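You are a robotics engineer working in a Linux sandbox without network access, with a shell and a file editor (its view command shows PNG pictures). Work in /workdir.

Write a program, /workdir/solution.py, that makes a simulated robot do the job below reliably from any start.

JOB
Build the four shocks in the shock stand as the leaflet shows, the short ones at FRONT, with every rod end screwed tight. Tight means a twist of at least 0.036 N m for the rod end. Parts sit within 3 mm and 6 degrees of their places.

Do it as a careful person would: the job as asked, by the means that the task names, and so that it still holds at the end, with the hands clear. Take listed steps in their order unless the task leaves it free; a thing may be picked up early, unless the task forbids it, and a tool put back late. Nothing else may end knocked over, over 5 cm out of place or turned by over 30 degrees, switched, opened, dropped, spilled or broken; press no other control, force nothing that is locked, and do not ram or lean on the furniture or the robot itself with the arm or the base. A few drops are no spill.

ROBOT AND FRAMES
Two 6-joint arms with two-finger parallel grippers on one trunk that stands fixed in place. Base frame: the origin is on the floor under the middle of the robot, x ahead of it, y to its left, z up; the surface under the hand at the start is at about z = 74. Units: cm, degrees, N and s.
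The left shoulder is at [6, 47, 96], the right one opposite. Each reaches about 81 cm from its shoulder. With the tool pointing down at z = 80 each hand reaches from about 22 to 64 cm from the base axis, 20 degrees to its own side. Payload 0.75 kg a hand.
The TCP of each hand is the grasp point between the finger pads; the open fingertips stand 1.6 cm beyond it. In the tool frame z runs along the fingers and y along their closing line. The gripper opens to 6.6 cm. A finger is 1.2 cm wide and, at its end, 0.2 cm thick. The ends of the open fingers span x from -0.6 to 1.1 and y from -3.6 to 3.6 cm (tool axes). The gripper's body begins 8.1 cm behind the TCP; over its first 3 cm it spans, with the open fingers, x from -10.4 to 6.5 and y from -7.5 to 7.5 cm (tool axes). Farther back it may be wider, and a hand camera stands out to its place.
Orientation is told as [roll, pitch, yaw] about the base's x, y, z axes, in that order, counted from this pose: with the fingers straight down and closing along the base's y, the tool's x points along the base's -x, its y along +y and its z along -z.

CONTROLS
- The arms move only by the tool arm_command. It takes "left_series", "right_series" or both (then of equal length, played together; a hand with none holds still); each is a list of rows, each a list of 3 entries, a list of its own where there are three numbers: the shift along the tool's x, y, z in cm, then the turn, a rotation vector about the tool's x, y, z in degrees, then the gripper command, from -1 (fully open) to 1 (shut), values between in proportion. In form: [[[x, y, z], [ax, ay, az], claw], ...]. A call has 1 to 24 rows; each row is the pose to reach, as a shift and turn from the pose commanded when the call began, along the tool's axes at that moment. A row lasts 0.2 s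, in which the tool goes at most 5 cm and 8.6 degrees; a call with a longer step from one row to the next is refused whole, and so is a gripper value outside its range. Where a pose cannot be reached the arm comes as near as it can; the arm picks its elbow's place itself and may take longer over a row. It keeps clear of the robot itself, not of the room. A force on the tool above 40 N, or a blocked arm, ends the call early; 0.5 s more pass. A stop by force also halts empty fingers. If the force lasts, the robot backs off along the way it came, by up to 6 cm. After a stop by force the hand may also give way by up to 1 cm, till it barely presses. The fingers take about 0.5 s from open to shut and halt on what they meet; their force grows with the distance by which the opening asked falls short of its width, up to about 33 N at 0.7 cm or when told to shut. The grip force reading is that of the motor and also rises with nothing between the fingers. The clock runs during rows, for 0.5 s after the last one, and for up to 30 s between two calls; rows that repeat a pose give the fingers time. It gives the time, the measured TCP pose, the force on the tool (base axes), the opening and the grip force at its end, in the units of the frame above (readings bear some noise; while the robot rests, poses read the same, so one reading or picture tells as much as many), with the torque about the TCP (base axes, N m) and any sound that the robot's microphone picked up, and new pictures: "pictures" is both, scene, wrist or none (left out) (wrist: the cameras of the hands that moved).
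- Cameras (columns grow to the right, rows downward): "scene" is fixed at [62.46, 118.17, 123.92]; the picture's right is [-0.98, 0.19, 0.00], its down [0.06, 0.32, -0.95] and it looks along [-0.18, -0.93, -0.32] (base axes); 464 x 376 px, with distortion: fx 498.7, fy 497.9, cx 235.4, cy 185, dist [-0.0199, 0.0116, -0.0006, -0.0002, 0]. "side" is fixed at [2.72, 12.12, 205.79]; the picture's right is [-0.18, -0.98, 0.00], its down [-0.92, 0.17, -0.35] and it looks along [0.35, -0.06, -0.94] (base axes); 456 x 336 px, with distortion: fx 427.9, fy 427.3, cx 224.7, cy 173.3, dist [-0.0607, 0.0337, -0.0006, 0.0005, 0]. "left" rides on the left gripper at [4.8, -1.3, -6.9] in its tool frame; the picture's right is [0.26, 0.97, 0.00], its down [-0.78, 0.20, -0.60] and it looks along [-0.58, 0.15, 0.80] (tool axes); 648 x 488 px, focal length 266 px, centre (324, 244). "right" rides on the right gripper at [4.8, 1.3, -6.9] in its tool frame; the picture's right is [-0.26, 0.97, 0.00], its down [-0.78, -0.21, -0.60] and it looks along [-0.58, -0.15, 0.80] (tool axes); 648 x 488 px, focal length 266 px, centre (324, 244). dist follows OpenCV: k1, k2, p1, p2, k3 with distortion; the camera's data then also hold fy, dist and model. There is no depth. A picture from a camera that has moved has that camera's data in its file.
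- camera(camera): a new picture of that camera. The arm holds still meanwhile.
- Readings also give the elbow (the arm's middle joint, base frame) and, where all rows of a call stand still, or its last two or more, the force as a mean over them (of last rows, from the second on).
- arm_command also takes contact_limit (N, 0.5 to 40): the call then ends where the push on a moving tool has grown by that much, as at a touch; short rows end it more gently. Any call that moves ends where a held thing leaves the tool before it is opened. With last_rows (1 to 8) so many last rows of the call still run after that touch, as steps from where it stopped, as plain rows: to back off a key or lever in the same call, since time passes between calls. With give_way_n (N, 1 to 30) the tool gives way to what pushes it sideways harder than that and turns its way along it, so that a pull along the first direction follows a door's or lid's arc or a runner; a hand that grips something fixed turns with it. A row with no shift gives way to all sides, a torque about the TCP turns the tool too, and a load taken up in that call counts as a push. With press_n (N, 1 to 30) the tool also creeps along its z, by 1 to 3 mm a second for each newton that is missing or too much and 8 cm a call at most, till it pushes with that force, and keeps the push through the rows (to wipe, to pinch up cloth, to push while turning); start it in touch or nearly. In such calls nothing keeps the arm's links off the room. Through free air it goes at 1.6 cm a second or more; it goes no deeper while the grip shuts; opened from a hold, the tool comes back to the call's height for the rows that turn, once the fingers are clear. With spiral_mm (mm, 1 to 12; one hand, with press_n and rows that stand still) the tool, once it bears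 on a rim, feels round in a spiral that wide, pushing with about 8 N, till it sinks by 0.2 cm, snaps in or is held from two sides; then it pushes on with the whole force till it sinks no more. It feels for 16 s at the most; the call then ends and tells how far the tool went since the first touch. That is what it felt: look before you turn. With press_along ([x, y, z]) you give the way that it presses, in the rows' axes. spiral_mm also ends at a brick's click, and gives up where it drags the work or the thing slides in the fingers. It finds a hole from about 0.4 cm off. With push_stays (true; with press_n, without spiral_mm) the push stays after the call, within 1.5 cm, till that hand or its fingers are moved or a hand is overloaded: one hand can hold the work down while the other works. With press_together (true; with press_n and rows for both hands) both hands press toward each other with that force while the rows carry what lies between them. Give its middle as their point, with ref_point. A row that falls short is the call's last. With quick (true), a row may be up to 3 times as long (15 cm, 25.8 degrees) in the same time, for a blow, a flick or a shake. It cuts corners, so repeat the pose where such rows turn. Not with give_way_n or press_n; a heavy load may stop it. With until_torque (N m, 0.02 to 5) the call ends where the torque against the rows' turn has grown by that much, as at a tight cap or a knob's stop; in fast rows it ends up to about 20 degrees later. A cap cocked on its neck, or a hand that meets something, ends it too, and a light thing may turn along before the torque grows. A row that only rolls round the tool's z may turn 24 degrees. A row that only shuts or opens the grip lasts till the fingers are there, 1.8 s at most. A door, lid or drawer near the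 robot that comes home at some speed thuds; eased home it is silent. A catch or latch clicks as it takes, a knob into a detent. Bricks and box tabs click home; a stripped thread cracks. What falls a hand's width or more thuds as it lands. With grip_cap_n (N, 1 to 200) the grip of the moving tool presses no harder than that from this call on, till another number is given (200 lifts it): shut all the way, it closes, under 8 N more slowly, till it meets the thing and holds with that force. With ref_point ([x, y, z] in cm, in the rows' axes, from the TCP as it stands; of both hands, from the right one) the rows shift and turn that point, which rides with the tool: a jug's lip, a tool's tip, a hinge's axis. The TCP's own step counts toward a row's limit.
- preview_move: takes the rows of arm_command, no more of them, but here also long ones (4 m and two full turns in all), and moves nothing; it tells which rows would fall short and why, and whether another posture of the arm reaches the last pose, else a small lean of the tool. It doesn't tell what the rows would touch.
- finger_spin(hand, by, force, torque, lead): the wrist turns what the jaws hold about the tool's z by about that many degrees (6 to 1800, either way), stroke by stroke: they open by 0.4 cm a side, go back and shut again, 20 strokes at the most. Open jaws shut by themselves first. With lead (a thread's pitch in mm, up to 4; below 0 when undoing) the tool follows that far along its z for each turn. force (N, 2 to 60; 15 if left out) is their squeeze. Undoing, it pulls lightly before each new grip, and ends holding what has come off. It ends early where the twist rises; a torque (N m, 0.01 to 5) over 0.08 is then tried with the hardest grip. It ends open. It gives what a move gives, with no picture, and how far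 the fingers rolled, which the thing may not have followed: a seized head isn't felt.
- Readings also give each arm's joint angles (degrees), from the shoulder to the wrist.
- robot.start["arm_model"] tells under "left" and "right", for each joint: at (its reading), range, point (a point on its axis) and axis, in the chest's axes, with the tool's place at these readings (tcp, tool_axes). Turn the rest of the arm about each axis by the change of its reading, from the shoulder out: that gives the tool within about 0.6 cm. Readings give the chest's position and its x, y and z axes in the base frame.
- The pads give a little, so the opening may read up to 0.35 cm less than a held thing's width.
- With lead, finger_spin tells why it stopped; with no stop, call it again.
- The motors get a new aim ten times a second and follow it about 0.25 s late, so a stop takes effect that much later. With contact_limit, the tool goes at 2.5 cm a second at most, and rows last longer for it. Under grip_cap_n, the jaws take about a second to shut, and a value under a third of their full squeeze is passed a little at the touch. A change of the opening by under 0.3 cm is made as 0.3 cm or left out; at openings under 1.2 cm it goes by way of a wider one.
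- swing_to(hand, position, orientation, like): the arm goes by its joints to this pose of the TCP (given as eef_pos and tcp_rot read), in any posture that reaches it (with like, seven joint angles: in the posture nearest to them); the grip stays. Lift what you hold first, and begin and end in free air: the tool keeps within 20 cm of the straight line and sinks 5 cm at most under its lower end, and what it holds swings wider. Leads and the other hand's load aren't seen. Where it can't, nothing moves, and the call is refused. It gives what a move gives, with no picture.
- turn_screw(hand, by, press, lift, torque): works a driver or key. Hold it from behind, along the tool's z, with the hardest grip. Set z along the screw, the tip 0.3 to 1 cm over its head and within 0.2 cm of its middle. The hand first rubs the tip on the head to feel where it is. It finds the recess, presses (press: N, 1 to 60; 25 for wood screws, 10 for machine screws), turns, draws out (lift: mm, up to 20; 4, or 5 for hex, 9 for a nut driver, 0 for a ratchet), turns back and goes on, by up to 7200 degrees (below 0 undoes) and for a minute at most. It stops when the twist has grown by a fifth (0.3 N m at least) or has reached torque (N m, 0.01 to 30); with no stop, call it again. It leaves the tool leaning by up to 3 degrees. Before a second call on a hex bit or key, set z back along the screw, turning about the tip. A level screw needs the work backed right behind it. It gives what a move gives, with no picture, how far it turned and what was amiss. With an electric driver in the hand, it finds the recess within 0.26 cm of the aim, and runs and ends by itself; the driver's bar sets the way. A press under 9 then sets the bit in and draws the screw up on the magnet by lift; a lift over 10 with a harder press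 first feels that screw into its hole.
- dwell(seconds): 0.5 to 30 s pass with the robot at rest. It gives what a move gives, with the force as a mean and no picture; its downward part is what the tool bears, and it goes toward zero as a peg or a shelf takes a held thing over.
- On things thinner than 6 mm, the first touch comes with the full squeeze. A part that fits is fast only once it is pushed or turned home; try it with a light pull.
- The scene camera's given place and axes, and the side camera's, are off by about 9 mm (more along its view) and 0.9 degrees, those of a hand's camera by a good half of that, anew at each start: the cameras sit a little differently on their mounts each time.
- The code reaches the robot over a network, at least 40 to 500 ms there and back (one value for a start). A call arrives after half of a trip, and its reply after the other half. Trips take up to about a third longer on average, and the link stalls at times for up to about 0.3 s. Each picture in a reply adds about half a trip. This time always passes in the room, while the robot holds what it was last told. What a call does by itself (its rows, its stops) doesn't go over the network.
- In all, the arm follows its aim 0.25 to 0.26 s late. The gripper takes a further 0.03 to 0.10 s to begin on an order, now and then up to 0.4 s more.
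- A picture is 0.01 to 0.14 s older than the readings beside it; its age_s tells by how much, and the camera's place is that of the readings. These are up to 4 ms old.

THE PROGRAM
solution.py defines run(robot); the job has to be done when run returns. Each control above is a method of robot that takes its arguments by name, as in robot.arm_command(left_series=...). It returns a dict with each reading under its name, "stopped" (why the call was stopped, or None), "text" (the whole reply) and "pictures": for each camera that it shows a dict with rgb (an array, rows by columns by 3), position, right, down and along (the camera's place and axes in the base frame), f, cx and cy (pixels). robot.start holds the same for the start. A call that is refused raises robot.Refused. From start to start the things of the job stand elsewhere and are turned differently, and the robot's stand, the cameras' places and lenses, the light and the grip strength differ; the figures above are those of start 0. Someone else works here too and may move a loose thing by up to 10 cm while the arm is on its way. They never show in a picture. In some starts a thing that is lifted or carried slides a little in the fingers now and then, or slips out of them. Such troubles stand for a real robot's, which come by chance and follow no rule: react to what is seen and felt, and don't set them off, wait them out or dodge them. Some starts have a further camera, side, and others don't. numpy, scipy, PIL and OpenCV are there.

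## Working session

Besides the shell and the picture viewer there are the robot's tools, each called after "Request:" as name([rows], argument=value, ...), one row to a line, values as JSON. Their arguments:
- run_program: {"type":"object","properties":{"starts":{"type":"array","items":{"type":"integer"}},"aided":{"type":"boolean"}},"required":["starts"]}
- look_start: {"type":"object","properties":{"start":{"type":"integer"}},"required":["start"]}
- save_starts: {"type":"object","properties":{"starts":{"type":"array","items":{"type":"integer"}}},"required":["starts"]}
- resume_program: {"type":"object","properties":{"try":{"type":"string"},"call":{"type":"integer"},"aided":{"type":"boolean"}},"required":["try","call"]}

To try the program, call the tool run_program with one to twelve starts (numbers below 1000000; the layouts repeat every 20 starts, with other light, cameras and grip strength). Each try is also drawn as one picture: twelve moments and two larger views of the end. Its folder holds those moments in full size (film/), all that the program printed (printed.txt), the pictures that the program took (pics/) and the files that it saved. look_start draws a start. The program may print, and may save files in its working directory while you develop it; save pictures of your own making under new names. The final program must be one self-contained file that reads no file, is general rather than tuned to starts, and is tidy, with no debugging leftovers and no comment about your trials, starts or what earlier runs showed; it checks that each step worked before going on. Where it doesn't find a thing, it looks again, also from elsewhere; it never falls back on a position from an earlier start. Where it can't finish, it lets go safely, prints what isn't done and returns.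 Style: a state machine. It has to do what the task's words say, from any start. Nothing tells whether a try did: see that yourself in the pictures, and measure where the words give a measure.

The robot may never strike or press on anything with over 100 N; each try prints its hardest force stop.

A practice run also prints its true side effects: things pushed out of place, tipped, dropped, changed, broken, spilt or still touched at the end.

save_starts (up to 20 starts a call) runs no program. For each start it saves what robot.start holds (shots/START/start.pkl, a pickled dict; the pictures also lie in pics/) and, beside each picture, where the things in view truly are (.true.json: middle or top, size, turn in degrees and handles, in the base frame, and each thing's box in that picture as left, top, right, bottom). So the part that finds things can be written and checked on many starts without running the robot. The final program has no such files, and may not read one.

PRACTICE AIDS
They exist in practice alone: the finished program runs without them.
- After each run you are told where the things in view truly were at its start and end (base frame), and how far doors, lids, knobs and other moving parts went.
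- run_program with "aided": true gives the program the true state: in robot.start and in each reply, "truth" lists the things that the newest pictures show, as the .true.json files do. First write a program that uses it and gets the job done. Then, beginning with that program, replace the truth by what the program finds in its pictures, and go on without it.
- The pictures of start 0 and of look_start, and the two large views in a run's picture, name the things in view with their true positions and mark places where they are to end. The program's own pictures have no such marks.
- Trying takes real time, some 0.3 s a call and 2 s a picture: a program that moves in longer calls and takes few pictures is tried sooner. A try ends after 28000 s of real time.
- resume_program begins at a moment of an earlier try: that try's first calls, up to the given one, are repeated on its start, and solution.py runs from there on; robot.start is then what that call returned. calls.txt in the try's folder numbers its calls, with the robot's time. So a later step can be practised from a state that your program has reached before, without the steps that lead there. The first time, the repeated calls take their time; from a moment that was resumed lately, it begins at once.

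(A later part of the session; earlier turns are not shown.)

```bash
cd /workdir; ls; ls dev src runs; cat src/10_core.py
```

```text
dev
pics
runs
shots
solution.py
src
start0
v
dev:
D.pkl
D2.pkl
base.py
col1.py
e1.py
e2.py
e3.py
fit0.py
fit1.py
fit2.py
fit3.py
kin.py
kin0.py
mont.py
plot.py
t_core.py
util.py

runs:
002_start0
003_start0
003_start4
004_start0
004_start10
004_start12
004_start5

src:
10_core.py
20_hand.py
30_view.py
import cv2
import numpy as np

cv2.setNumThreads(1)

# Lengths are in cm and angles in degrees. The bench frame has its origin under the middle of the row of sockets,
# y along the row toward FRONT, x away from the lettering, and z as in the base frame.
UP = np.array([0.0, 0.0, 1.0])
TABLE_Z = 74.0
BOARD = np.array([[-16.0, -32.0, TABLE_Z], [9.96, 32.0, 74.9]])
PLATE = np.array([[-4.16, -10.29, 74.9], [2.9, 10.29, 75.95]])
BLOCK = np.array([[-2.0, -9.61, 75.95], [2.01, 9.61, 77.32]])
RACK = np.array([[4.6, 10.3, 74.9], [8.4, 31.2, 76.6]])
SOCKET_Y = (7.2, 2.4, -2.4, -7.2)
RING_IN, RING_OUT, RING_Z = 1.225, 1.665, 78.04


class Trouble(Exception):
    """A step did not come off; the state machine decides how to go on."""


# ---------------------------------------------------------------------------------------------------------------------
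# Geometry
# ---------------------------------------------------------------------------------------------------------------------

def norm(v, **kw):
    return np.linalg.norm(v, **kw)


def unit(v):
    return np.asarray(v, float) / max(norm(v), 1e-12)


def wrap(angle, period=360.0):
    return (angle + period / 2) % period - period / 2


def bearing(v):
    return np.degrees(np.arctan2(v[1], v[0]))


def between(a, b):
    return np.degrees(np.arccos(np.clip(unit(a) @ unit(b), -1, 1)))


def turn(v):
    """Rotation matrix of a rotation vector."""
    return cv2.Rodrigues(np.radians(np.asarray(v, float)))[0]


def turn_of(R):
    """Rotation vector of a rotation matrix."""
    v = np.array([R[2, 1] - R[1, 2], R[0, 2] - R[2, 0], R[1, 0] - R[0, 1]]) / 2
    s, c = norm(v), (np.trace(R) - 1) / 2
    if c < -0.99:
        return np.degrees(cv2.Rodrigues(R)[0].ravel())
    return np.degrees(v * (np.arctan2(s, c) / s if s > 1e-9 else 1.0))


def turn_onto(a, b):
    """The least rotation that takes direction a to direction b."""
    axis = np.cross(a, b)
    return turn(unit(axis if norm(axis) > 1e-9 else across(a)[0]) * between(a, b))


def across(axis):
    """Two unit vectors square to the axis and to each other."""
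    u = unit(np.cross(axis, UP if abs(axis[2]) < 0.9 else [0.0, 1.0, 0.0]))
    return u, np.cross(axis, u)


def rot_y(angle):
    c, s = np.cos(np.radians(angle)), np.sin(np.radians(angle))
    return np.array([[c, 0, s], [0, 1, 0], [-s, 0, c]])


def rot_z(angle):
    c, s = np.cos(np.radians(angle)), np.sin(np.radians(angle))
    return np.array([[c, -s, 0], [s, c, 0], [0, 0, 1]])


def squared_up(M):
    u, _, v = np.linalg.svd(M)
    return u @ v


def tool_axes(heading, lean):
    """Fingers down with a level closing line. The camera looks toward the heading; the fingers lean that way."""
    return rot_z(heading) @ rot_y(180.0 - lean)


class Pose:
    """A rigid frame: origin p and axes R (as columns)."""

    def __init__(self, p, R):
        self.p, self.R = np.array(p, float), R

    def __matmul__(self, other):
        return Pose(self.p + self.R @ other.p, self.R @ other.R)

    def inverse(self):
        return Pose(-self.R.T @ self.p, self.R.T)

    def out_of(self, points):
        return self.p + np.asarray(points) @ self.R.T

    def into(self, points):
        return (np.asarray(points) - self.p) @ self.R

    def shifted(self, shift):
        return Pose(self.p + shift, self.R)

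    def nudged(self, d):
        return Pose(self.p + d[:3], turn(d[3:]) @ self.R)

    def minus(self, other):
        return np.r_[self.p - other.p, turn_of(self.R @ other.R.T)]

    def turned_about(self, point, R):
        return Pose(point + R @ (self.p - point), R @ self.R)

    def line_to(self, goal, step, turn_step=6.0):
        d = goal.minus(self)
        n = int(max(1, np.ceil(norm(d[:3]) / step), np.ceil(norm(d[3:]) / turn_step)))
        return [self.nudged(d * k / n) for k in range(1, n + 1)]


# ---------------------------------------------------------------------------------------------------------------------
# Arm kinematics and their calibration
# ---------------------------------------------------------------------------------------------------------------------

JOINTS = [0, 1, 3, 4, 5, 6]
TOOL_DOWN = np.diag([-1.0, 1.0, -1.0])


def read_pose(reading, side):
    roll, pitch, yaw = reading[side + "_tcp_rot"]
    return Pose(reading[side + "_eef_pos"], rot_z(yaw) @ rot_y(pitch) @ turn([roll, 0, 0]) @ TOOL_DOWN)


def given_camera(picture):
    return Pose(picture["position"], squared_up(np.array([picture[k] for k in ("right", "down", "along")]).T))


class Linkage:
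    """The arm as its motors read it: waist, shoulder, elbow and a spherical wrist."""

    def __init__(self, model, chest):
        points, at = np.array(model["point"]), model["at"]
        self.sign = np.sign(model["axis"][0][2])
        self.shoulder = points[1] + np.round(chest, 1)
        upper = points[3] - points[1]
        self.upper, self.fore = norm(upper), norm(points[5] - points[3])
        self.tool = norm(model["tcp"] - points[5])
        self.crank = np.degrees(np.arctan2(upper @ rot_z(self.sign * at[0])[:, 0], upper[2])) - at[1]
        self.limits = np.array(model["range"])[JOINTS]

    def forward(self, q):
        waist = rot_z(self.sign * q[0])
        fore = waist @ rot_y(q[1] + q[2])
        R = fore @ rot_z(self.sign * q[3]) @ rot_y(q[4]) @ rot_z(self.sign * q[5])
        elbow = self.shoulder + waist @ rot_y(q[1] + self.crank)[:, 2] * self.upper
        return Pose(elbow + fore[:, 2] * self.fore + R[:, 2] * self.tool, R)

    def inverse(self, pose):
        """Joint angles with the elbow up, or None where the wrist is out of reach."""
        w = pose.p - pose.R[:, 2] * self.tool - self.shoulder
        c = (w @ w - self.upper ** 2 - self.fore ** 2) / (2 * self.upper * self.fore)
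        if abs(c) >= 1:
            return None
        bend = np.arccos(c)
        rise = np.arctan2(np.hypot(w[0], w[1]), w[2]) - np.arctan2(self.fore * np.sin(bend), self.upper + self.fore * c)
        waist, shoulder, elbow = bearing(w), np.degrees(rise) - self.crank, np.degrees(bend) + self.crank
        W = (rot_z(waist) @ rot_y(shoulder + elbow)).T @ pose.R
        return np.array([self.sign * waist, shoulder, elbow, self.sign * bearing(W[:2, 2]),
                         np.degrees(np.arccos(np.clip(W[2, 2], -1, 1))), self.sign * bearing([-W[2, 0], W[2, 1]])])

    def refined(self, q, pose, weight):
        """Joint angles that agree best with a coarse reading q and a reading of the tool's pose."""
        here = self.forward(q)
        J = np.array([self.forward(q + d).minus(here) for d in np.eye(6) * 0.01]).T / 0.01 * weight[:, None]
        return q + np.linalg.solve(J.T @ J + np.eye(6), J.T @ (pose.minus(here) * weight))


class Calibration:
    """Where the tool and its camera truly are in the bench frame for given motor angles, learned from pictures.

    The unknowns: the camera's seat (6), joint offsets (6), the shoulder's place and turn (6) and sag of two joints."""

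    SPREAD = np.r_[[0.5] * 3, [0.5] * 3, 1.5, 1.0, 1.0, 3.0, 2.5, 3.0, 2.0, 2.0, 0.6, 0.5, 0.5, 3.0, 0.4, 0.4]
    SCATTER = np.diag([0.02] * 3 + [0.04] * 3) ** 2

    def __init__(self, linkage, mount):
        self.linkage, self.mount = linkage, mount
        self.guess_bench(np.zeros(2), 0.0)

    def guess_bench(self, middle, yaw):
        """Start afresh from a rough idea of where the stand is in the base frame."""
        shoulder = self.linkage.shoulder
        self.prior = np.zeros(20)
        self.prior[12:15] = rot_z(-yaw) @ (shoulder - np.r_[middle, 0.0]) - shoulder
        self.prior[17] = -yaw
        self.x, self.cov = self.prior.copy(), np.diag(self.SPREAD ** 2)
        self.fixes, self.seat = [], None

    def _offsets(self, q, x):
        upper, fore = np.sin(np.radians([q[1] + self.linkage.crank, q[1] + q[2]]))
        return x[6:12] + np.array([0, x[18] * (upper + 0.6 * fore - 1.2), x[19] * (fore - 0.9), 0, 0, 0])

    def _base(self, x):
        R, shoulder = rot_z(x[17]) @ turn([x[15], x[16], 0]), self.linkage.shoulder
        return Pose(shoulder + x[12:15] - R @ shoulder, R)

    def shoulder(self):
        return self.linkage.shoulder + self.x[12:15]

    def tool(self, q, x=None):
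        x = self.x if x is None else x
        return self._base(x) @ self.linkage.forward(q + self._offsets(q, x))

    def lens(self, x=None):
        """The camera in the tool's frame."""
        x = self.x if x is None else x
        return self.mount.nudged(x[:6])

    def camera(self, q, x=None):
        return self.tool(q, x) @ self.lens(x)

    def joints(self, pose):
        q = self.linkage.inverse(self._base(self.x).inverse() @ pose)
        return None if q is None else q - self._offsets(q - self.x[6:12], self.x)

    def _slopes(self, q):
        here = self.camera(q)
        return np.array([self.camera(q, self.x + d).minus(here) for d in np.eye(20) * 0.01]).T / 0.01

    def camera_doubt(self, q):
        J = self._slopes(q)
        return J @ self.cov @ J.T + self.SCATTER

    def learn(self, q, camera, information):
        """Take in one camera pose measured against the bench."""
        H = information
        self.fixes.append([q, camera, H - H @ np.linalg.solve(H + np.linalg.inv(self.SCATTER), H), self._slopes(q)])
        del self.fixes[20:-40]
        for _ in range(3):
            self._solve(relinearise=len(self.fixes) < 12)

    def _solve(self, relinearise):
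        H = np.diag(self.SPREAD ** -2.0)
        g = H @ (self.x - self.prior)
        if self.seat is not None:
            H[:3, :3] += self.seat[1]
            g[:3] += self.seat[1] @ (self.x[:3] - self.seat[0])
        for fix in self.fixes:
            if relinearise:
                fix[3] = self._slopes(fix[0])
            q, camera, W, J = fix
            r = self.camera(q).minus(camera)
            weight = 1 / (1 + r @ W @ r / 20) if len(self.fixes) > 5 and fix is not self.fixes[-1] else 1.0
            H += weight * J.T @ W @ J
            g += weight * J.T @ W @ r
        self.cov = np.linalg.inv(H)
        self.x = self.x - self.cov @ g
```

```bash
cd /workdir; cat src/20_hand.py; cat src/30_view.py
```

```text
# ---------------------------------------------------------------------------------------------------------------------
# Moving a hand
# ---------------------------------------------------------------------------------------------------------------------

FULL_OPENING = 6.6


class Hand:
    """One arm, driven through joint angles so that the friction of each joint can be allowed for."""

    def __init__(self, robot, side):
        start = robot.start
        self.robot, self.side = robot, side
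        self.linkage = Linkage(start["arm_model"][side], start["chest position"])
        self.take_reading(start)
        self.aim = self.linkage.forward(self.q)
        self.aim_known = True
        self.calibration = Calibration(self.linkage, self.aim.inverse() @ given_camera(start["pictures"][side]))
        self.claw = -1.0
        self.drag = np.array([0.3, 0.8, 0.3, 0.2, 0.2, 0.4])
        self.bias = np.array([0.0, 0.3, 0.0, 0.0, 0.0, 0.0])
        self.gain = np.ones(3, np.float32)

    def take_reading(self, reply):
        coarse = np.array(reply[self.side + "_joint angles"])[JOINTS]
        self.q = self.linkage.refined(coarse, read_pose(reply, self.side), np.array([4.0] * 3 + [1.0] * 3))
        self.opening = reply[self.side + "_opening"]
        self.reply = reply

    def pose(self):
        return self.calibration.tool(self.q)

    def slack(self, pose):
        """Degrees by which the joints stay inside their comfortable ranges at a pose; negative if they do not."""
        q = self.calibration.joints(pose)
        if q is None:
            return -90.0
        limits = self.linkage.limits
        inside = np.minimum(q - limits[:, 0], limits[:, 1] - q) - [4, 2.5, 4, 4, 4, 4]
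        return min(inside.min(), (q[2] - self.linkage.crank - 26) / 2, q[4] - 14, 110 - abs(q[3]))

    def joints(self, pose):
        q = self.calibration.joints(pose)
        if q is None:
            raise Trouble("a pose is out of the %s arm's reach" % self.side)
        return q

    def command(self, aims, **options):
        """Send motor angles as rows, with rows put in between where a step is too long. Returns why it stopped."""
        rows, last = [], self.aim
        for q in aims:
            goal = self.linkage.forward(q)
            rows += last.line_to(goal, 4.8, 8.4)
            last = goal
        while rows:
            batch, rows = rows[:24], rows[24:]
            back = self.aim.inverse()
            series = [[d.p.tolist(), turn_of(d.R).tolist(), float(self.claw)] for d in (back @ row for row in batch)]
            self.take_reading(self.robot.arm_command(**{self.side + "_series": series}, **options))
            self.aim = batch[-1]
            if self.reply["stopped"]:
                self.lose_aim()
                return self.reply["stopped"]
        return None

    def lose_aim(self):
        """After a stop the commanded pose is only known to lie near the measured one."""
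        self.aim, self.aim_known = self.linkage.forward(self.q - self.bias), False

    def regain_aim(self):
        """Command the present pose absolutely. Only in free air."""
        if self.aim_known:
            return
        q = self.q - self.bias
        pose = self.linkage.forward(q)
        R = pose.R @ TOOL_DOWN
        angles = [bearing([R[2, 2], R[2, 1]]), -np.degrees(np.arcsin(R[2, 0])), bearing(R[:2, 0])]
        try:
            reply = self.robot.swing_to(hand=self.side, position=pose.p.tolist(),
                                        orientation=[float(a) for a in angles], like=np.insert(q, 2, 0.0).tolist())
        except self.robot.Refused:
            return
        self.take_reading(reply)
        self.aim, self.aim_known = pose, not reply["stopped"]

    def follow_joints(self, path, free=True, **options):
        """Go through motor angles, leading each joint by its friction. In free air the friction is learned too."""
        aims, last, way = [], self.q, np.zeros(6)
        for q in path:
            way = np.clip(way + (q - last) / 0.06, -1, 1)
            aims.append(q - self.bias + way * self.drag)
            last = q
        stopped = self.command(aims + [aims[-1], last - self.bias], **options)
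        if free and not stopped:
            miss = np.clip(self.q - last, -0.5, 0.5)
            self.bias += 0.15 * miss * np.abs(way)
            self.drag = np.clip(self.drag - 0.15 * miss * way, 0.0, 1.3)
        return stopped

    def follow(self, poses, **options):
        return self.follow_joints([self.joints(pose) for pose in poses], **options)

    def straight(self, goal, step=1.5, **options):
        return self.follow(self.pose().line_to(goal, step), **options)

    def joint_path(self, start, goal, pace=1.0):
        """Joint angles from start to goal, slow at both ends."""
        d = self.linkage.forward(goal).minus(self.linkage.forward(start))
        rows = max(np.abs((goal - start) / [4, 4, 6, 7, 7, 8]).max(), norm(d[:3]) / 4.0, norm(d[3:]) / 7.5) / pace
        t = np.linspace(0, 1, int(np.ceil(rows * 1.2)) + 2)[1:]
        return [start + (goal - start) * (0.6 * k + 0.4 * k * k * (3 - 2 * k)) for k in t]

    def settle(self, goal, point=np.zeros(3), sideways=0.05, upright=0.12, tries=8):
        """Bring a point of the tool to where it is at the goal pose, by the readings. Returns whether it got there."""
        for attempt in range(tries + 1):
            here = self.pose()
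            miss = goal.out_of(point) - here.out_of(point)
            twist = turn_of(goal.R @ here.R.T)
            if norm(miss[:2]) < sideways and abs(miss[2]) < upright and norm(twist) < 1.5:
                return True
            if attempt < tries:
                R = goal.R if norm(twist) > 1.0 else here.R
                self.follow([Pose(goal.out_of(point) - R @ point, R)])
        return False

    def set_opening(self, opening, **options):
        self.claw = float(np.clip(1 - 2 * opening / FULL_OPENING, -1, 1))
        return self.command([self.q - self.bias] * 2, **options)


# ---------------------------------------------------------------------------------------------------------------------
# Pictures, and the camera's pose from the edges of the board and the stand
# ---------------------------------------------------------------------------------------------------------------------

WOOD = np.array([170.0, 144.0, 106.0], np.float32)
# Colour weights whose sum drops from the inside to the outside of an edge: board, plate, block, socket ring.
EDGE_COLOURS = np.array([[1, 0, -1], [-1, 0, 1], [-1, 1, 0], [0, 0.7, 0.5]], np.float32)
EDGE_SCATTER = np.array([0.8, 0.8, 0.7, 1.0])
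# Corners of one finger in the tool's frame, y counted outward from its pad.
FINGER_HULL = np.array([[x, y, z] for x, y, z in [(-0.6, 0, 1.6), (0.6, 0, 1.6), (-0.6, 0.3, 1.6), (0.6, 0.3, 1.6),
                                                  (1.8, 0, -4), (-1.8, 0, -4), (1.8, 3.8, -3.2), (-1.8, 3.8, -3.2),
                                                  (1.8, 0, -7), (-1.8, 0, -7), (1.8, 4, -7), (-1.8, 4, -7)]])


def behind_box(points, eye, box, grow=0.12):
    d = eye - points
    d = np.where(np.abs(d) < 1e-9, 1e-9, d)
    a, b = (box[0] - grow - points) / d, (box[1] + grow - points) / d
    enter, leave = np.minimum(a, b).max(1), np.maximum(a, b).min(1)
    return (leave > np.maximum(enter, 0.004)) & (enter < 1)


def behind_post(points, eye, middle, radius, low, high):
    d = eye - points
    rise = np.where(np.abs(d[:, 2]) < 1e-9, 1e-9, d[:, 2])
    a, b = (low - points[:, 2]) / rise, (high - points[:, 2]) / rise
    enter, leave = np.maximum(np.minimum(a, b), 0), np.minimum(np.maximum(a, b), 1)
    e = points[:, :2] - middle[:2]
    t = np.clip(-(e * d[:, :2]).sum(1) / ((d[:, :2] ** 2).sum(1) + 1e-9), enter, leave)
    return (leave > enter) & (norm(e + t[:, None] * d[:, :2], axis=1) < radius)


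def bench_edges(eye, posts, rings):
    """Points on the bench's outlines that are seen from the eye, with tangent, outward direction and kind."""
    found = []
    for kind, (box, step) in enumerate(((BOARD, 1.0), (PLATE, 0.4), (BLOCK, 0.4))):
        for a in range(3):
            b, c = (a + 1) % 3, (a + 2) % 3
            for i, j in ((0, 0), (0, 1), (1, 0), (1, 1)):
                if ((eye[b] > box[i, b]) == bool(i)) == ((eye[c] > box[j, c]) == bool(j)):
                    continue
                if box is PLATE and a == 1 and i == 0 and j == 0:
                    continue
                n = max(1, int((box[1, a] - box[0, a]) / step))
                e = np.zeros((n, 10))
                e[:, a] = box[0, a] + (np.arange(n) + 0.5) / n * (box[1, a] - box[0, a])
                e[:, [b, c, 3 + a, 6 + b, 6 + c, 9]] = box[i, b], box[j, c], 1, 2 * i - 1, 2 * j - 1, kind
                found.append(e)
    t = np.arange(24) * np.pi / 12
    out, along = np.c_[np.cos(t), np.sin(t), 0 * t], np.c_[-np.sin(t), np.cos(t), 0 * t]
    for y in SOCKET_Y if rings else ():
        for radius, way in ((RING_IN, -1), (RING_OUT, 1)):
            found.append(np.c_[out * radius + [0, y, RING_Z], along, out * way, 0 * t + 3])
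    e = np.vstack(found)
    P, kind = e[:, :3], e[:, 9].astype(int)
    hidden = behind_box(P, eye, PLATE) & (kind < 1) | behind_box(P, eye, BLOCK) & (kind < 2) | behind_box(P, eye, RACK)
    for y in SOCKET_Y:
        hidden |= behind_post(P, eye, np.array([0, y]), RING_OUT + 0.12, BLOCK[1, 2], RING_Z + 0.12) & (kind < 3)
    for post in posts:
        hidden |= behind_post(P, eye, *post)
    return P[~hidden], e[~hidden, 3:6], e[~hidden, 6:9], kind[~hidden]


class View:
    """One picture of a hand's camera, with the camera's and the tool's pose in the bench frame."""

    def __init__(self, hand, picture):
        calibration = hand.calibration
        self.hand, self.opening = hand, hand.opening
        self.raw = picture["rgb"].astype(np.float32)
        self.image = self.raw * hand.gain
        self.size = np.array(self.raw.shape[1::-1])
        self.f, self.centre = picture["f"], np.array([picture["cx"], picture["cy"]]) - 0.5
        read = given_camera(picture) @ calibration.mount.inverse()
        self.q = hand.linkage.refined(hand.q, read, np.array([50.0] * 3 + [100.0] * 3))
        self.camera = calibration.camera(self.q)
        self.fingers = self.finger_mask(0.12 + 2 * np.sqrt(calibration.cov[:3, :3].trace() / 3))
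        self.blocked = self.fingers.copy()

    def tool(self):
        return self.camera @ self.hand.calibration.lens().inverse()

    def project(self, points, camera=None):
        X = (camera or self.camera).into(points)
        return X[..., :2] / np.maximum(X[..., 2:], 0.3) * self.f + self.centre

    def depth(self, points):
        return self.camera.into(points)[..., 2]

    def rays(self, pixels):
        d = (np.asarray(pixels, float) - self.centre) / self.f
        return np.concatenate([d, np.ones(d.shape[:-1] + (1,))], -1) @ self.camera.R.T

    def at_height(self, pixels, z):
        d = self.rays(pixels)
        return self.camera.p + d * ((z - self.camera.p[2]) / np.minimum(d[..., 2:], -1e-3))

    def shows(self, pixels, border=3, mask=None):
        ok = ((pixels > border) & (pixels < self.size - 1 - border)).all(-1)
        cell = np.rint(pixels[ok]).astype(int)
        ok[ok] = ~(self.blocked if mask is None else mask)[cell[:, 1], cell[:, 0]]
        return ok

    def outline_mask(self, points, camera=None):
        """Mask of the convex hull of the points."""
        mask = np.zeros(self.raw.shape[:2], np.uint8)
        hull = cv2.convexHull(np.clip(self.project(points, camera) * 8, -1e5, 1e5).astype(np.int32))
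        return cv2.fillConvexPoly(mask, hull, 1, shift=3) > 0

    def finger_mask(self, grow):
        mask, lens = np.zeros(self.raw.shape[:2], bool), self.hand.calibration.lens()
        margin = np.vstack([np.eye(3), -np.eye(3)]) * grow
        for way in (-1, 1):
            corners = (FINGER_HULL + [0, self.opening / 2, 0]) * [1, way, 1]
            mask |= self.outline_mask((corners[:, None] + margin).reshape(-1, 3), lens)
        return mask

    def sample(self, pixels, image=None):
        grid = np.asarray(pixels, np.float32)
        return cv2.remap(self.image if image is None else image, grid[..., 0], grid[..., 1], cv2.INTER_LINEAR,
                         borderMode=cv2.BORDER_REPLICATE)

    def find_edges(self, pixels, normals, colours, reach, contrast=7.0):
        """Search along each normal for the drop of a colour sum. Returns the offsets and which ones were found."""
        s = np.arange(-reach - 3, reach + 3.01, 0.5)
        line = pixels[:, None] + s[:, None] * normals[:, None]
        along = normals[:, None, ::-1] * [-1, 1]
        profile = (self.sample(line - along) + self.sample(line) + self.sample(line + along)) / 3
        level = (profile * colours[:, None]).sum(2)
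        drop, s = level[:, :-4] - level[:, 4:], s[2:-2]
        best = np.where(np.abs(s) <= reach, drop * (1 - 0.5 * (s / (reach + 1)) ** 2), -1e9).argmax(1)
        n = np.arange(len(pixels))
        near = profile[n[:, None], best[:, None] + np.arange(-2, 7)]
        jump = near[:, :1] - near[:, -1:]
        share = ((near - near[:, -1:]) * jump).sum(2) / ((jump ** 2).sum(2) + 1e-6)
        offset = s[best] - 1.75 + 0.5 * share[:, 1:-1].sum(1)
        return offset, (drop[n, best] > contrast) & (np.abs(s[best]) < reach) & (np.abs(offset - s[best]) < 1)

    def _match_bench(self, camera, posts, reach):
        P, along, out, kind = bench_edges(camera.p, posts, rings=reach <= 4)
        uv = self.project(P, camera)
        normal = (self.project(P + 0.01 * along, camera) - uv)[:, ::-1] * [-1, 1]
        length = norm(normal, axis=1)
        normal *= (np.sign((normal * (self.project(P + 0.01 * out, camera) - uv)).sum(1)) / (length + 1e-12))[:, None]
        ok = (camera.into(P)[:, 2] > 2) & (length > 0.015) & self.shows(uv, 4)
        P, uv, normal, kind = P[ok], uv[ok], normal[ok], kind[ok]
        if len(P) < 12:
            return None
        offset, ok = self.find_edges(uv, normal, EDGE_COLOURS[kind], reach)
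        return (P[ok], (uv + offset[:, None] * normal)[ok], normal[ok], kind[ok], len(P)) if ok.sum() >= 12 else None

    def _track(self, camera, posts, reaches, expected, stiffness):
        H = g = None
        for reach in reaches:
            match = self._match_bench(camera, posts, reach)
            if match is None:
                return None
            P, uv, normal, kind, sought = match
            for width in reach / np.array([2.0, 3.0, 4.0, 4.0]):
                X = camera.into(P)
                r = ((self.project(P, camera) - uv) * normal).sum(1)
                pull = np.c_[normal, -(normal * X[:, :2]).sum(1) / X[:, 2]] * self.f / X[:, 2:] @ camera.R.T
                J = np.c_[-pull, np.radians(np.cross(pull, P - camera.p))]
                w = 1 / (1 + (r / width) ** 2) ** 2 / np.maximum(EDGE_SCATTER[kind], width) ** 2
                H, g = (J.T * w) @ J, (J.T * w) @ r
                step = -np.linalg.solve(H + stiffness, g + stiffness @ camera.minus(expected))
                camera, g = camera.nudged(step), g + H @ step
        good = int((np.abs(r) < 0.7).sum())
        return good, good / sought, camera, H, g

    def locate(self, posts):
        """Fix the camera's pose on the bench and teach the calibration. Returns whether the bench was made out."""
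        calibration, expected = self.hand.calibration, self.camera
        doubt = calibration.camera_doubt(self.q)
        stiffness = np.linalg.inv(doubt)
        blur = self.f * (np.sqrt(doubt[:3, :3].trace()) / 25 + np.radians(np.sqrt(doubt[3:, 3:].trace())))
        reaches = [r for r in (20, 12, 6) if r < 4 * blur] + [3, 2]
        starts = [expected]
        if blur > 4:
            size, way = np.linalg.eigh(doubt * np.outer(*[[0.04] * 3 + [0.017] * 3] * 2))
            for k in (-1, -2, -3):
                d = way[:, k] * np.sqrt(size[k]) / np.array([0.04] * 3 + [0.017] * 3)
                starts += [expected.nudged(1.2 * d), expected.nudged(-1.2 * d)]
        tracks = [t for t in (self._track(s, posts, reaches, expected, stiffness) for s in starts) if t]
        if not tracks:
            return False
        good, share, camera, H, g = max(tracks, key=lambda t: t[0])
        self.fit = good, share
        if good < (100 if blur > 4 else 25) or share < (0.5 if blur > 4 else 0.35):
            return False
        self.camera = camera
        calibration.learn(self.q, camera.nudged(-np.linalg.solve(H + np.diag([4.0] * 3 + [1.0] * 3), g)), H)
        self.balance()
        return True

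    def balance(self):
        """Scale the colours so that the board has its usual ones."""
        x, y = np.meshgrid(np.arange(-15, 9.5), np.arange(-31, 31.5))
        P = np.c_[x.ravel(), y.ravel(), np.full(x.size, BOARD[1, 2])]
        uv = self.project(P)
        uv = uv[self.shows(uv) & (self.depth(P) > 2) & ~behind_box(P, self.camera.p, PLATE, 1.5)]
        if len(uv) > 60:
            colours = self.sample(uv[None], self.raw)[0]
            level = colours.sum(1, keepdims=True) + 1
            self.hand.gain = (WOOD / np.median(colours / level, 0) / np.percentile(level, 60)).astype(np.float32)
            self.image = self.raw * self.hand.gain

    def rough_stand(self):
        """Middle and yaw of the teal block in this view's present frame, or None unless all of it shows."""
        r, g, b = np.moveaxis(cv2.GaussianBlur(self.raw, (0, 0), 1.0), 2, 0)
        wood = (r > 1.2 * b) & (r > 1.05 * g) & (r < 1.5 * g) & (r > 60)
        teal = cv2.morphologyEx(((g > 1.45 * r + 4) & (b > 1.3 * r)).astype(np.uint8), cv2.MORPH_CLOSE, np.ones((3, 3)))
        count, labels, stats, _ = cv2.connectedComponentsWithStats(teal)
        for k in 1 + np.argsort(-stats[1:count, cv2.CC_STAT_AREA])[:6]:
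            blob = (labels == k).astype(np.uint8)
            around = cv2.dilate(blob, np.ones((41, 41))) > blob
            pixels = np.argwhere(blob)[:, ::-1]
            if len(pixels) < 300 or wood[around].mean() < 0.25:
                continue
            middle, sides, angle = cv2.minAreaRect(self.at_height(pixels, BLOCK[1, 2])[:, :2].astype(np.float32))
            if 16.5 < max(sides) < 24 and 3 < min(sides) < 7.5:
                return np.array(middle), wrap(angle + (90 if sides[0] > sides[1] else 0), 180)
        return None
```

```bash
cd /workdir; cat dev/t_core.py; cat dev/base.py; cat dev/util.py dev/mont.py dev/plot.py
```

```text
import sys,glob,pickle,time; sys.path.insert(0,'/workdir/dev')
from util import loadpic
exec(''.join(open(f).read() for f in sorted(glob.glob('/workdir/src/[123]*.py'))))
np.set_printoptions(precision=2,suppress=True,linewidth=200)
class R: pass
for s in (0,5,10,12):
    rb=R(); rb.start=pickle.load(open(f'/workdir/shots/{s}/start.pkl','rb'))
    for side in ('right','left'):
        h=Hand(rb,side); found=False; t0=time.time(); out=[]
        posts=[(np.array([6.5,12.5+5.5*k]),1.4,75,84) for k in range(4)]
        for f in sorted(glob.glob(f'/workdir/runs/004_start{s}/pics/*_{side}.png')):
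            pic=loadpic(f); h.q=h.linkage.inverse(given_camera(pic)@h.calibration.mount.inverse())
            v=View(h,pic)
            if not found:
                if side=='right':
                    o=v.rough_stand()
                    if o is None: out.append('no'); continue
                    print(f[-13:],o)
                h.calibration.guess_bench(*o); v=View(h,pic)
            e=v.camera; ok=v.locate(posts); found|=ok
            d=v.camera.minus(e)
            out.append('%s%d/%.2f:%.2f,%.2f'%('' if ok else 'X',*getattr(v,'fit',(0,0)),norm(d[:3]),norm(d[3:])))
        print(s,side,'%.1fs'%(time.time()-t0),' '.join(out)); c=h.calibration; print('   x',c.x,'\n   sd',np.sqrt(np.diag(c.cov)))
import numpy as np, pickle, cv2
from scipy.spatial.transform import Rotation as Ro
np.set_printoptions(precision=3,suppress=True,linewidth=200)
R0=np.diag([-1.,1,-1])
def rpy(r): return Ro.from_euler('xyz',r,degrees=True).as_matrix()@R0
def torpy(R): return Ro.from_matrix(R@R0).as_euler('xyz',degrees=True)
def rv(v): return Ro.from_rotvec(np.radians(v)).as_matrix()
def tov(R): return np.degrees(Ro.from_matrix(R).as_rotvec())
class Bot:
    def __init__(s,robot):
        s.r=robot; s.last=robot.start; s.log=[]
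        s.cmd={h:s.pose(h) for h in ('left','right')}
        s.claw={'left':-1,'right':-1}
    def pose(s,h): return np.array(s.last[h+'_eef_pos']),rpy(s.last[h+'_tcp_rot'])
    def rec(s,tag,rep):
        if 't' in rep: s.last=rep
        s.log.append((tag,{h:(s.cmd[h][0].copy(),s.cmd[h][1].copy()) for h in s.cmd},rep)); return rep
    def save(s): pickle.dump(s.log,open('log.pkl','wb'))
    def move(s,h,p,R=None,claw=None,step=3.0,astep=7,hold=1,tag='',**kw):
        p0,Rc=s.cmd[h]; R=Rc if R is None else R; p=np.array(p,float)
        if claw is not None: s.claw[h]=claw
        n=int(max(1,np.ceil(np.linalg.norm(p-p0)/step),np.ceil(np.linalg.norm(tov(Rc.T@R))/astep)))
        w=tov(Rc.T@R)
        poses=[(p0+(p-p0)*i/n,Rc@rv(w*i/n)) for i in range(1,n+1)]+[(p,R)]*hold
        while poses:
            ch,poses=poses[:24],poses[24:]
            a,A=s.cmd[h]
            rows=[[(A.T@(q-a)).tolist(),tov(A.T@Q).tolist(),float(s.claw[h])] for q,Q in ch]
            rep=s.r.arm_command(**{h+'_series':rows},**kw)
            s.cmd[h]=ch[-1]
            s.rec(tag,rep)
            if rep['stopped']: print('STOP',rep['stopped']); break
        return rep
    def goto(s,h,p,R=None,it=2,**kw):
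        R=s.cmd[h][1] if R is None else R
        s.move(h,p,R,**kw)
        for i in range(it):
            q,Q=s.pose(h)
            s.move(h,s.cmd[h][0]+p-q,R@Q.T@s.cmd[h][1])
    def pic(s,c,tag=''):
        return s.rec(tag,s.r.camera(camera=c))
    def show(s,h,tag=''):
        p,R=s.pose(h); L=s.last
        print(tag,h,'t',L['t'],'cmd',s.cmd[h][0],torpy(s.cmd[h][1]),'meas',p,torpy(R),'F',L[h+'_contact_force'],'op',L[h+'_opening'],L[h+'_finger_force'])
def Rz(a): return rv([0,0,a])
def Ry(a): return rv([0,a,0])
def lean(az,tilt,roll=0): return Rz(az)@Ry(180-tilt)@Rz(roll)
class AK:
    def __init__(s,h): s.s=1 if h=='right' else -1; s.S=np.array([6,-47.*s.s,96]); s.L1=30.586;s.L2=30.003;s.L3=19.975;s.al=11.21
    def fk(s,q):
        A=Rz(s.s*q[0]); R=A@Ry(q[1]+q[2])@Rz(s.s*q[3])@Ry(q[4])@Rz(s.s*q[5])
        return s.S+A@(Ry(q[1]+s.al)[:,2]*s.L1+Ry(q[1]+q[2])[:,2]*s.L2)+R[:,2]*s.L3,R
    def ik(s,p,R):
        w=p-R[:,2]*s.L3-s.S; d=np.linalg.norm(w); c=(d*d-s.L1**2-s.L2**2)/(2*s.L1*s.L2)
        if abs(c)>=1: return None
        b=np.arccos(c); az=np.degrees(np.arctan2(w[1],w[0]))
        q1=np.degrees(np.arctan2(np.hypot(w[0],w[1]),w[2])-np.arctan2(s.L2*np.sin(b),s.L1+s.L2*c))-s.al; q2=np.degrees(b)+s.al
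        W=(Rz(az)@Ry(q1+q2)).T@R
        return np.array([s.s*az,q1,q2,s.s*np.degrees(np.arctan2(W[1,2],W[0,2])),np.degrees(np.arccos(W[2,2])),s.s*np.degrees(np.arctan2(W[2,1],-W[2,0]))])
    def ok(s,p,R):
        q=s.ik(p,R)
        return q is not None and q[1]<68 and q[2]>38 and abs(q[3])<170 and 15<q[4]<120 and abs(q[5])<170
    def az(s,p): return np.degrees(np.arctan2(p[1]-s.S[1],p[0]-s.S[0]))
KK={h:AK(h) for h in ('left','right')}
def qmeas(b,h): return KK[h].ik(*b.pose(h))
def jmove(b,h,qs,claw=None,tag='',**kw):
    if claw is not None: b.claw[h]=claw
    a,A=b.cmd[h]; P=[KK[h].fk(q) for q in qs]
    rep=b.r.arm_command(**{h+'_series':[[(A.T@(q-a)).tolist(),tov(A.T@Q).tolist(),float(b.claw[h])] for q,Q in P]},**kw)
    b.cmd[h]=P[-1]; b.rec(tag,rep)
    if rep['stopped']: print('STOP',rep['stopped'])
    return rep
import numpy as np, json, cv2, pickle
from scipy.spatial.transform import Rotation as Ro
np.set_printoptions(precision=3,suppress=True,linewidth=200)
def loadpic(path):
    j=json.load(open(path[:-4]+'.json')); j={k:(np.array(v) if isinstance(v,list) else v) for k,v in j.items()}
    j['rgb']=cv2.imread(path)[:,:,::-1].copy(); return j
def camR(c): 
    R=np.array([c['right'],c['down'],c['along']]).T
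    u,_,v=np.linalg.svd(R); return u@v
def zoom(img,box,k,out,grid=10,gamma=.7):
    x0,y0,x1,y1=box
    z=cv2.resize(img[y0:y1,x0:x1],None,fx=k,fy=k,interpolation=cv2.INTER_CUBIC)
    z=(255*(z/255.)**gamma).astype(np.uint8)
    if out: cv2.imwrite(out,z[:,:,::-1])
    return z
import sys
from PIL import Image, ImageDraw
def mont(files,out,cols=3,scale=1.0,crop=None):
    ims=[]
    for f in files:
        im=Image.open(f).convert('RGB')
        if crop: im=im.crop(crop)
        im=im.resize((int(im.width*scale),int(im.height*scale)),Image.LANCZOS)
        ImageDraw.Draw(im).text((3,3),f.split('/')[-1],fill=(255,255,0)); ims.append(im)
    w=max(i.width for i in ims);h=max(i.height for i in ims)
    W=Image.new('RGB',(w*cols,h*((len(ims)+cols-1)//cols)))
    for i,im in enumerate(ims): W.paste(im,((i%cols)*w,(i//cols)*h))
    W.save(out)
if __name__=='__main__':
    import argparse
    a=argparse.ArgumentParser(); a.add_argument('files',nargs='+'); a.add_argument('-o',default='/workdir/v/m.png'); a.add_argument('-c',type=int,default=3); a.add_argument('-s',type=float,default=1); a.add_argument('-k',default=None)
    a=a.parse_args(); mont(a.files,a.o,a.c,a.s,tuple(map(int,a.k.split(','))) if a.k else None)
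import numpy as np, cv2
COL=[(200,0,0),(0,140,0),(0,0,220),(200,0,200),(0,150,150),(120,120,0),(0,0,0),(255,128,0)]
def panel(series,title='',w=480,h=320,xl=None,yl=None,dots=True,lines=True):
    im=np.full((h,w,3),255,np.uint8)
    X=np.concatenate([np.asarray(s[0],float) for s in series]);Y=np.concatenate([np.asarray(s[1],float) for s in series])
    xl=xl or (np.nanmin(X),np.nanmax(X)+1e-9); yl=yl or (np.nanmin(Y),np.nanmax(Y)+1e-9)
    f=lambda x,y:(int(40+(x-xl[0])/(xl[1]-xl[0])*(w-50)),int(h-20-(y-yl[0])/(yl[1]-yl[0])*(h-40)))
    def ticks(a,b):
        s=10**np.floor(np.log10((b-a)/2)); s*=[1,2,5][int(np.searchsorted([8,16],(b-a)/s))]; return np.arange(np.ceil(a/s)*s,b,s)
    for t in ticks(*xl): cv2.line(im,f(t,yl[0]),f(t,yl[1]),(220,)*3); cv2.putText(im,'%g'%round(t,6),(f(t,0)[0]-8,h-5),0,.35,(0,0,0))
    for t in ticks(*yl): cv2.line(im,f(xl[0],t),f(xl[1],t),(220,)*3); cv2.putText(im,'%g'%round(t,6),(2,f(0,t)[1]+4),0,.35,(0,0,0))
    for i,s in enumerate(series):
        P=[f(x,y) for x,y in zip(*s[:2]) if np.isfinite(x) and np.isfinite(y)]
        if lines:
            for a,b in zip(P,P[1:]): cv2.line(im,a,b,COL[i%8],1,cv2.LINE_AA)
        if dots:
            for a in P: cv2.circle(im,a,2,COL[i%8],-1)
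    cv2.putText(im,title,(45,13),0,.45,(0,0,0)); return im
def grid(ps,cols,out='/workdir/v/m.png'):
    while len(ps)%cols: ps=ps+[np.full_like(ps[0],255)]
    cv2.imwrite(out,np.vstack([np.hstack(ps[i:i+cols]) for i in range(0,len(ps),cols)])[:,:,::-1])
```

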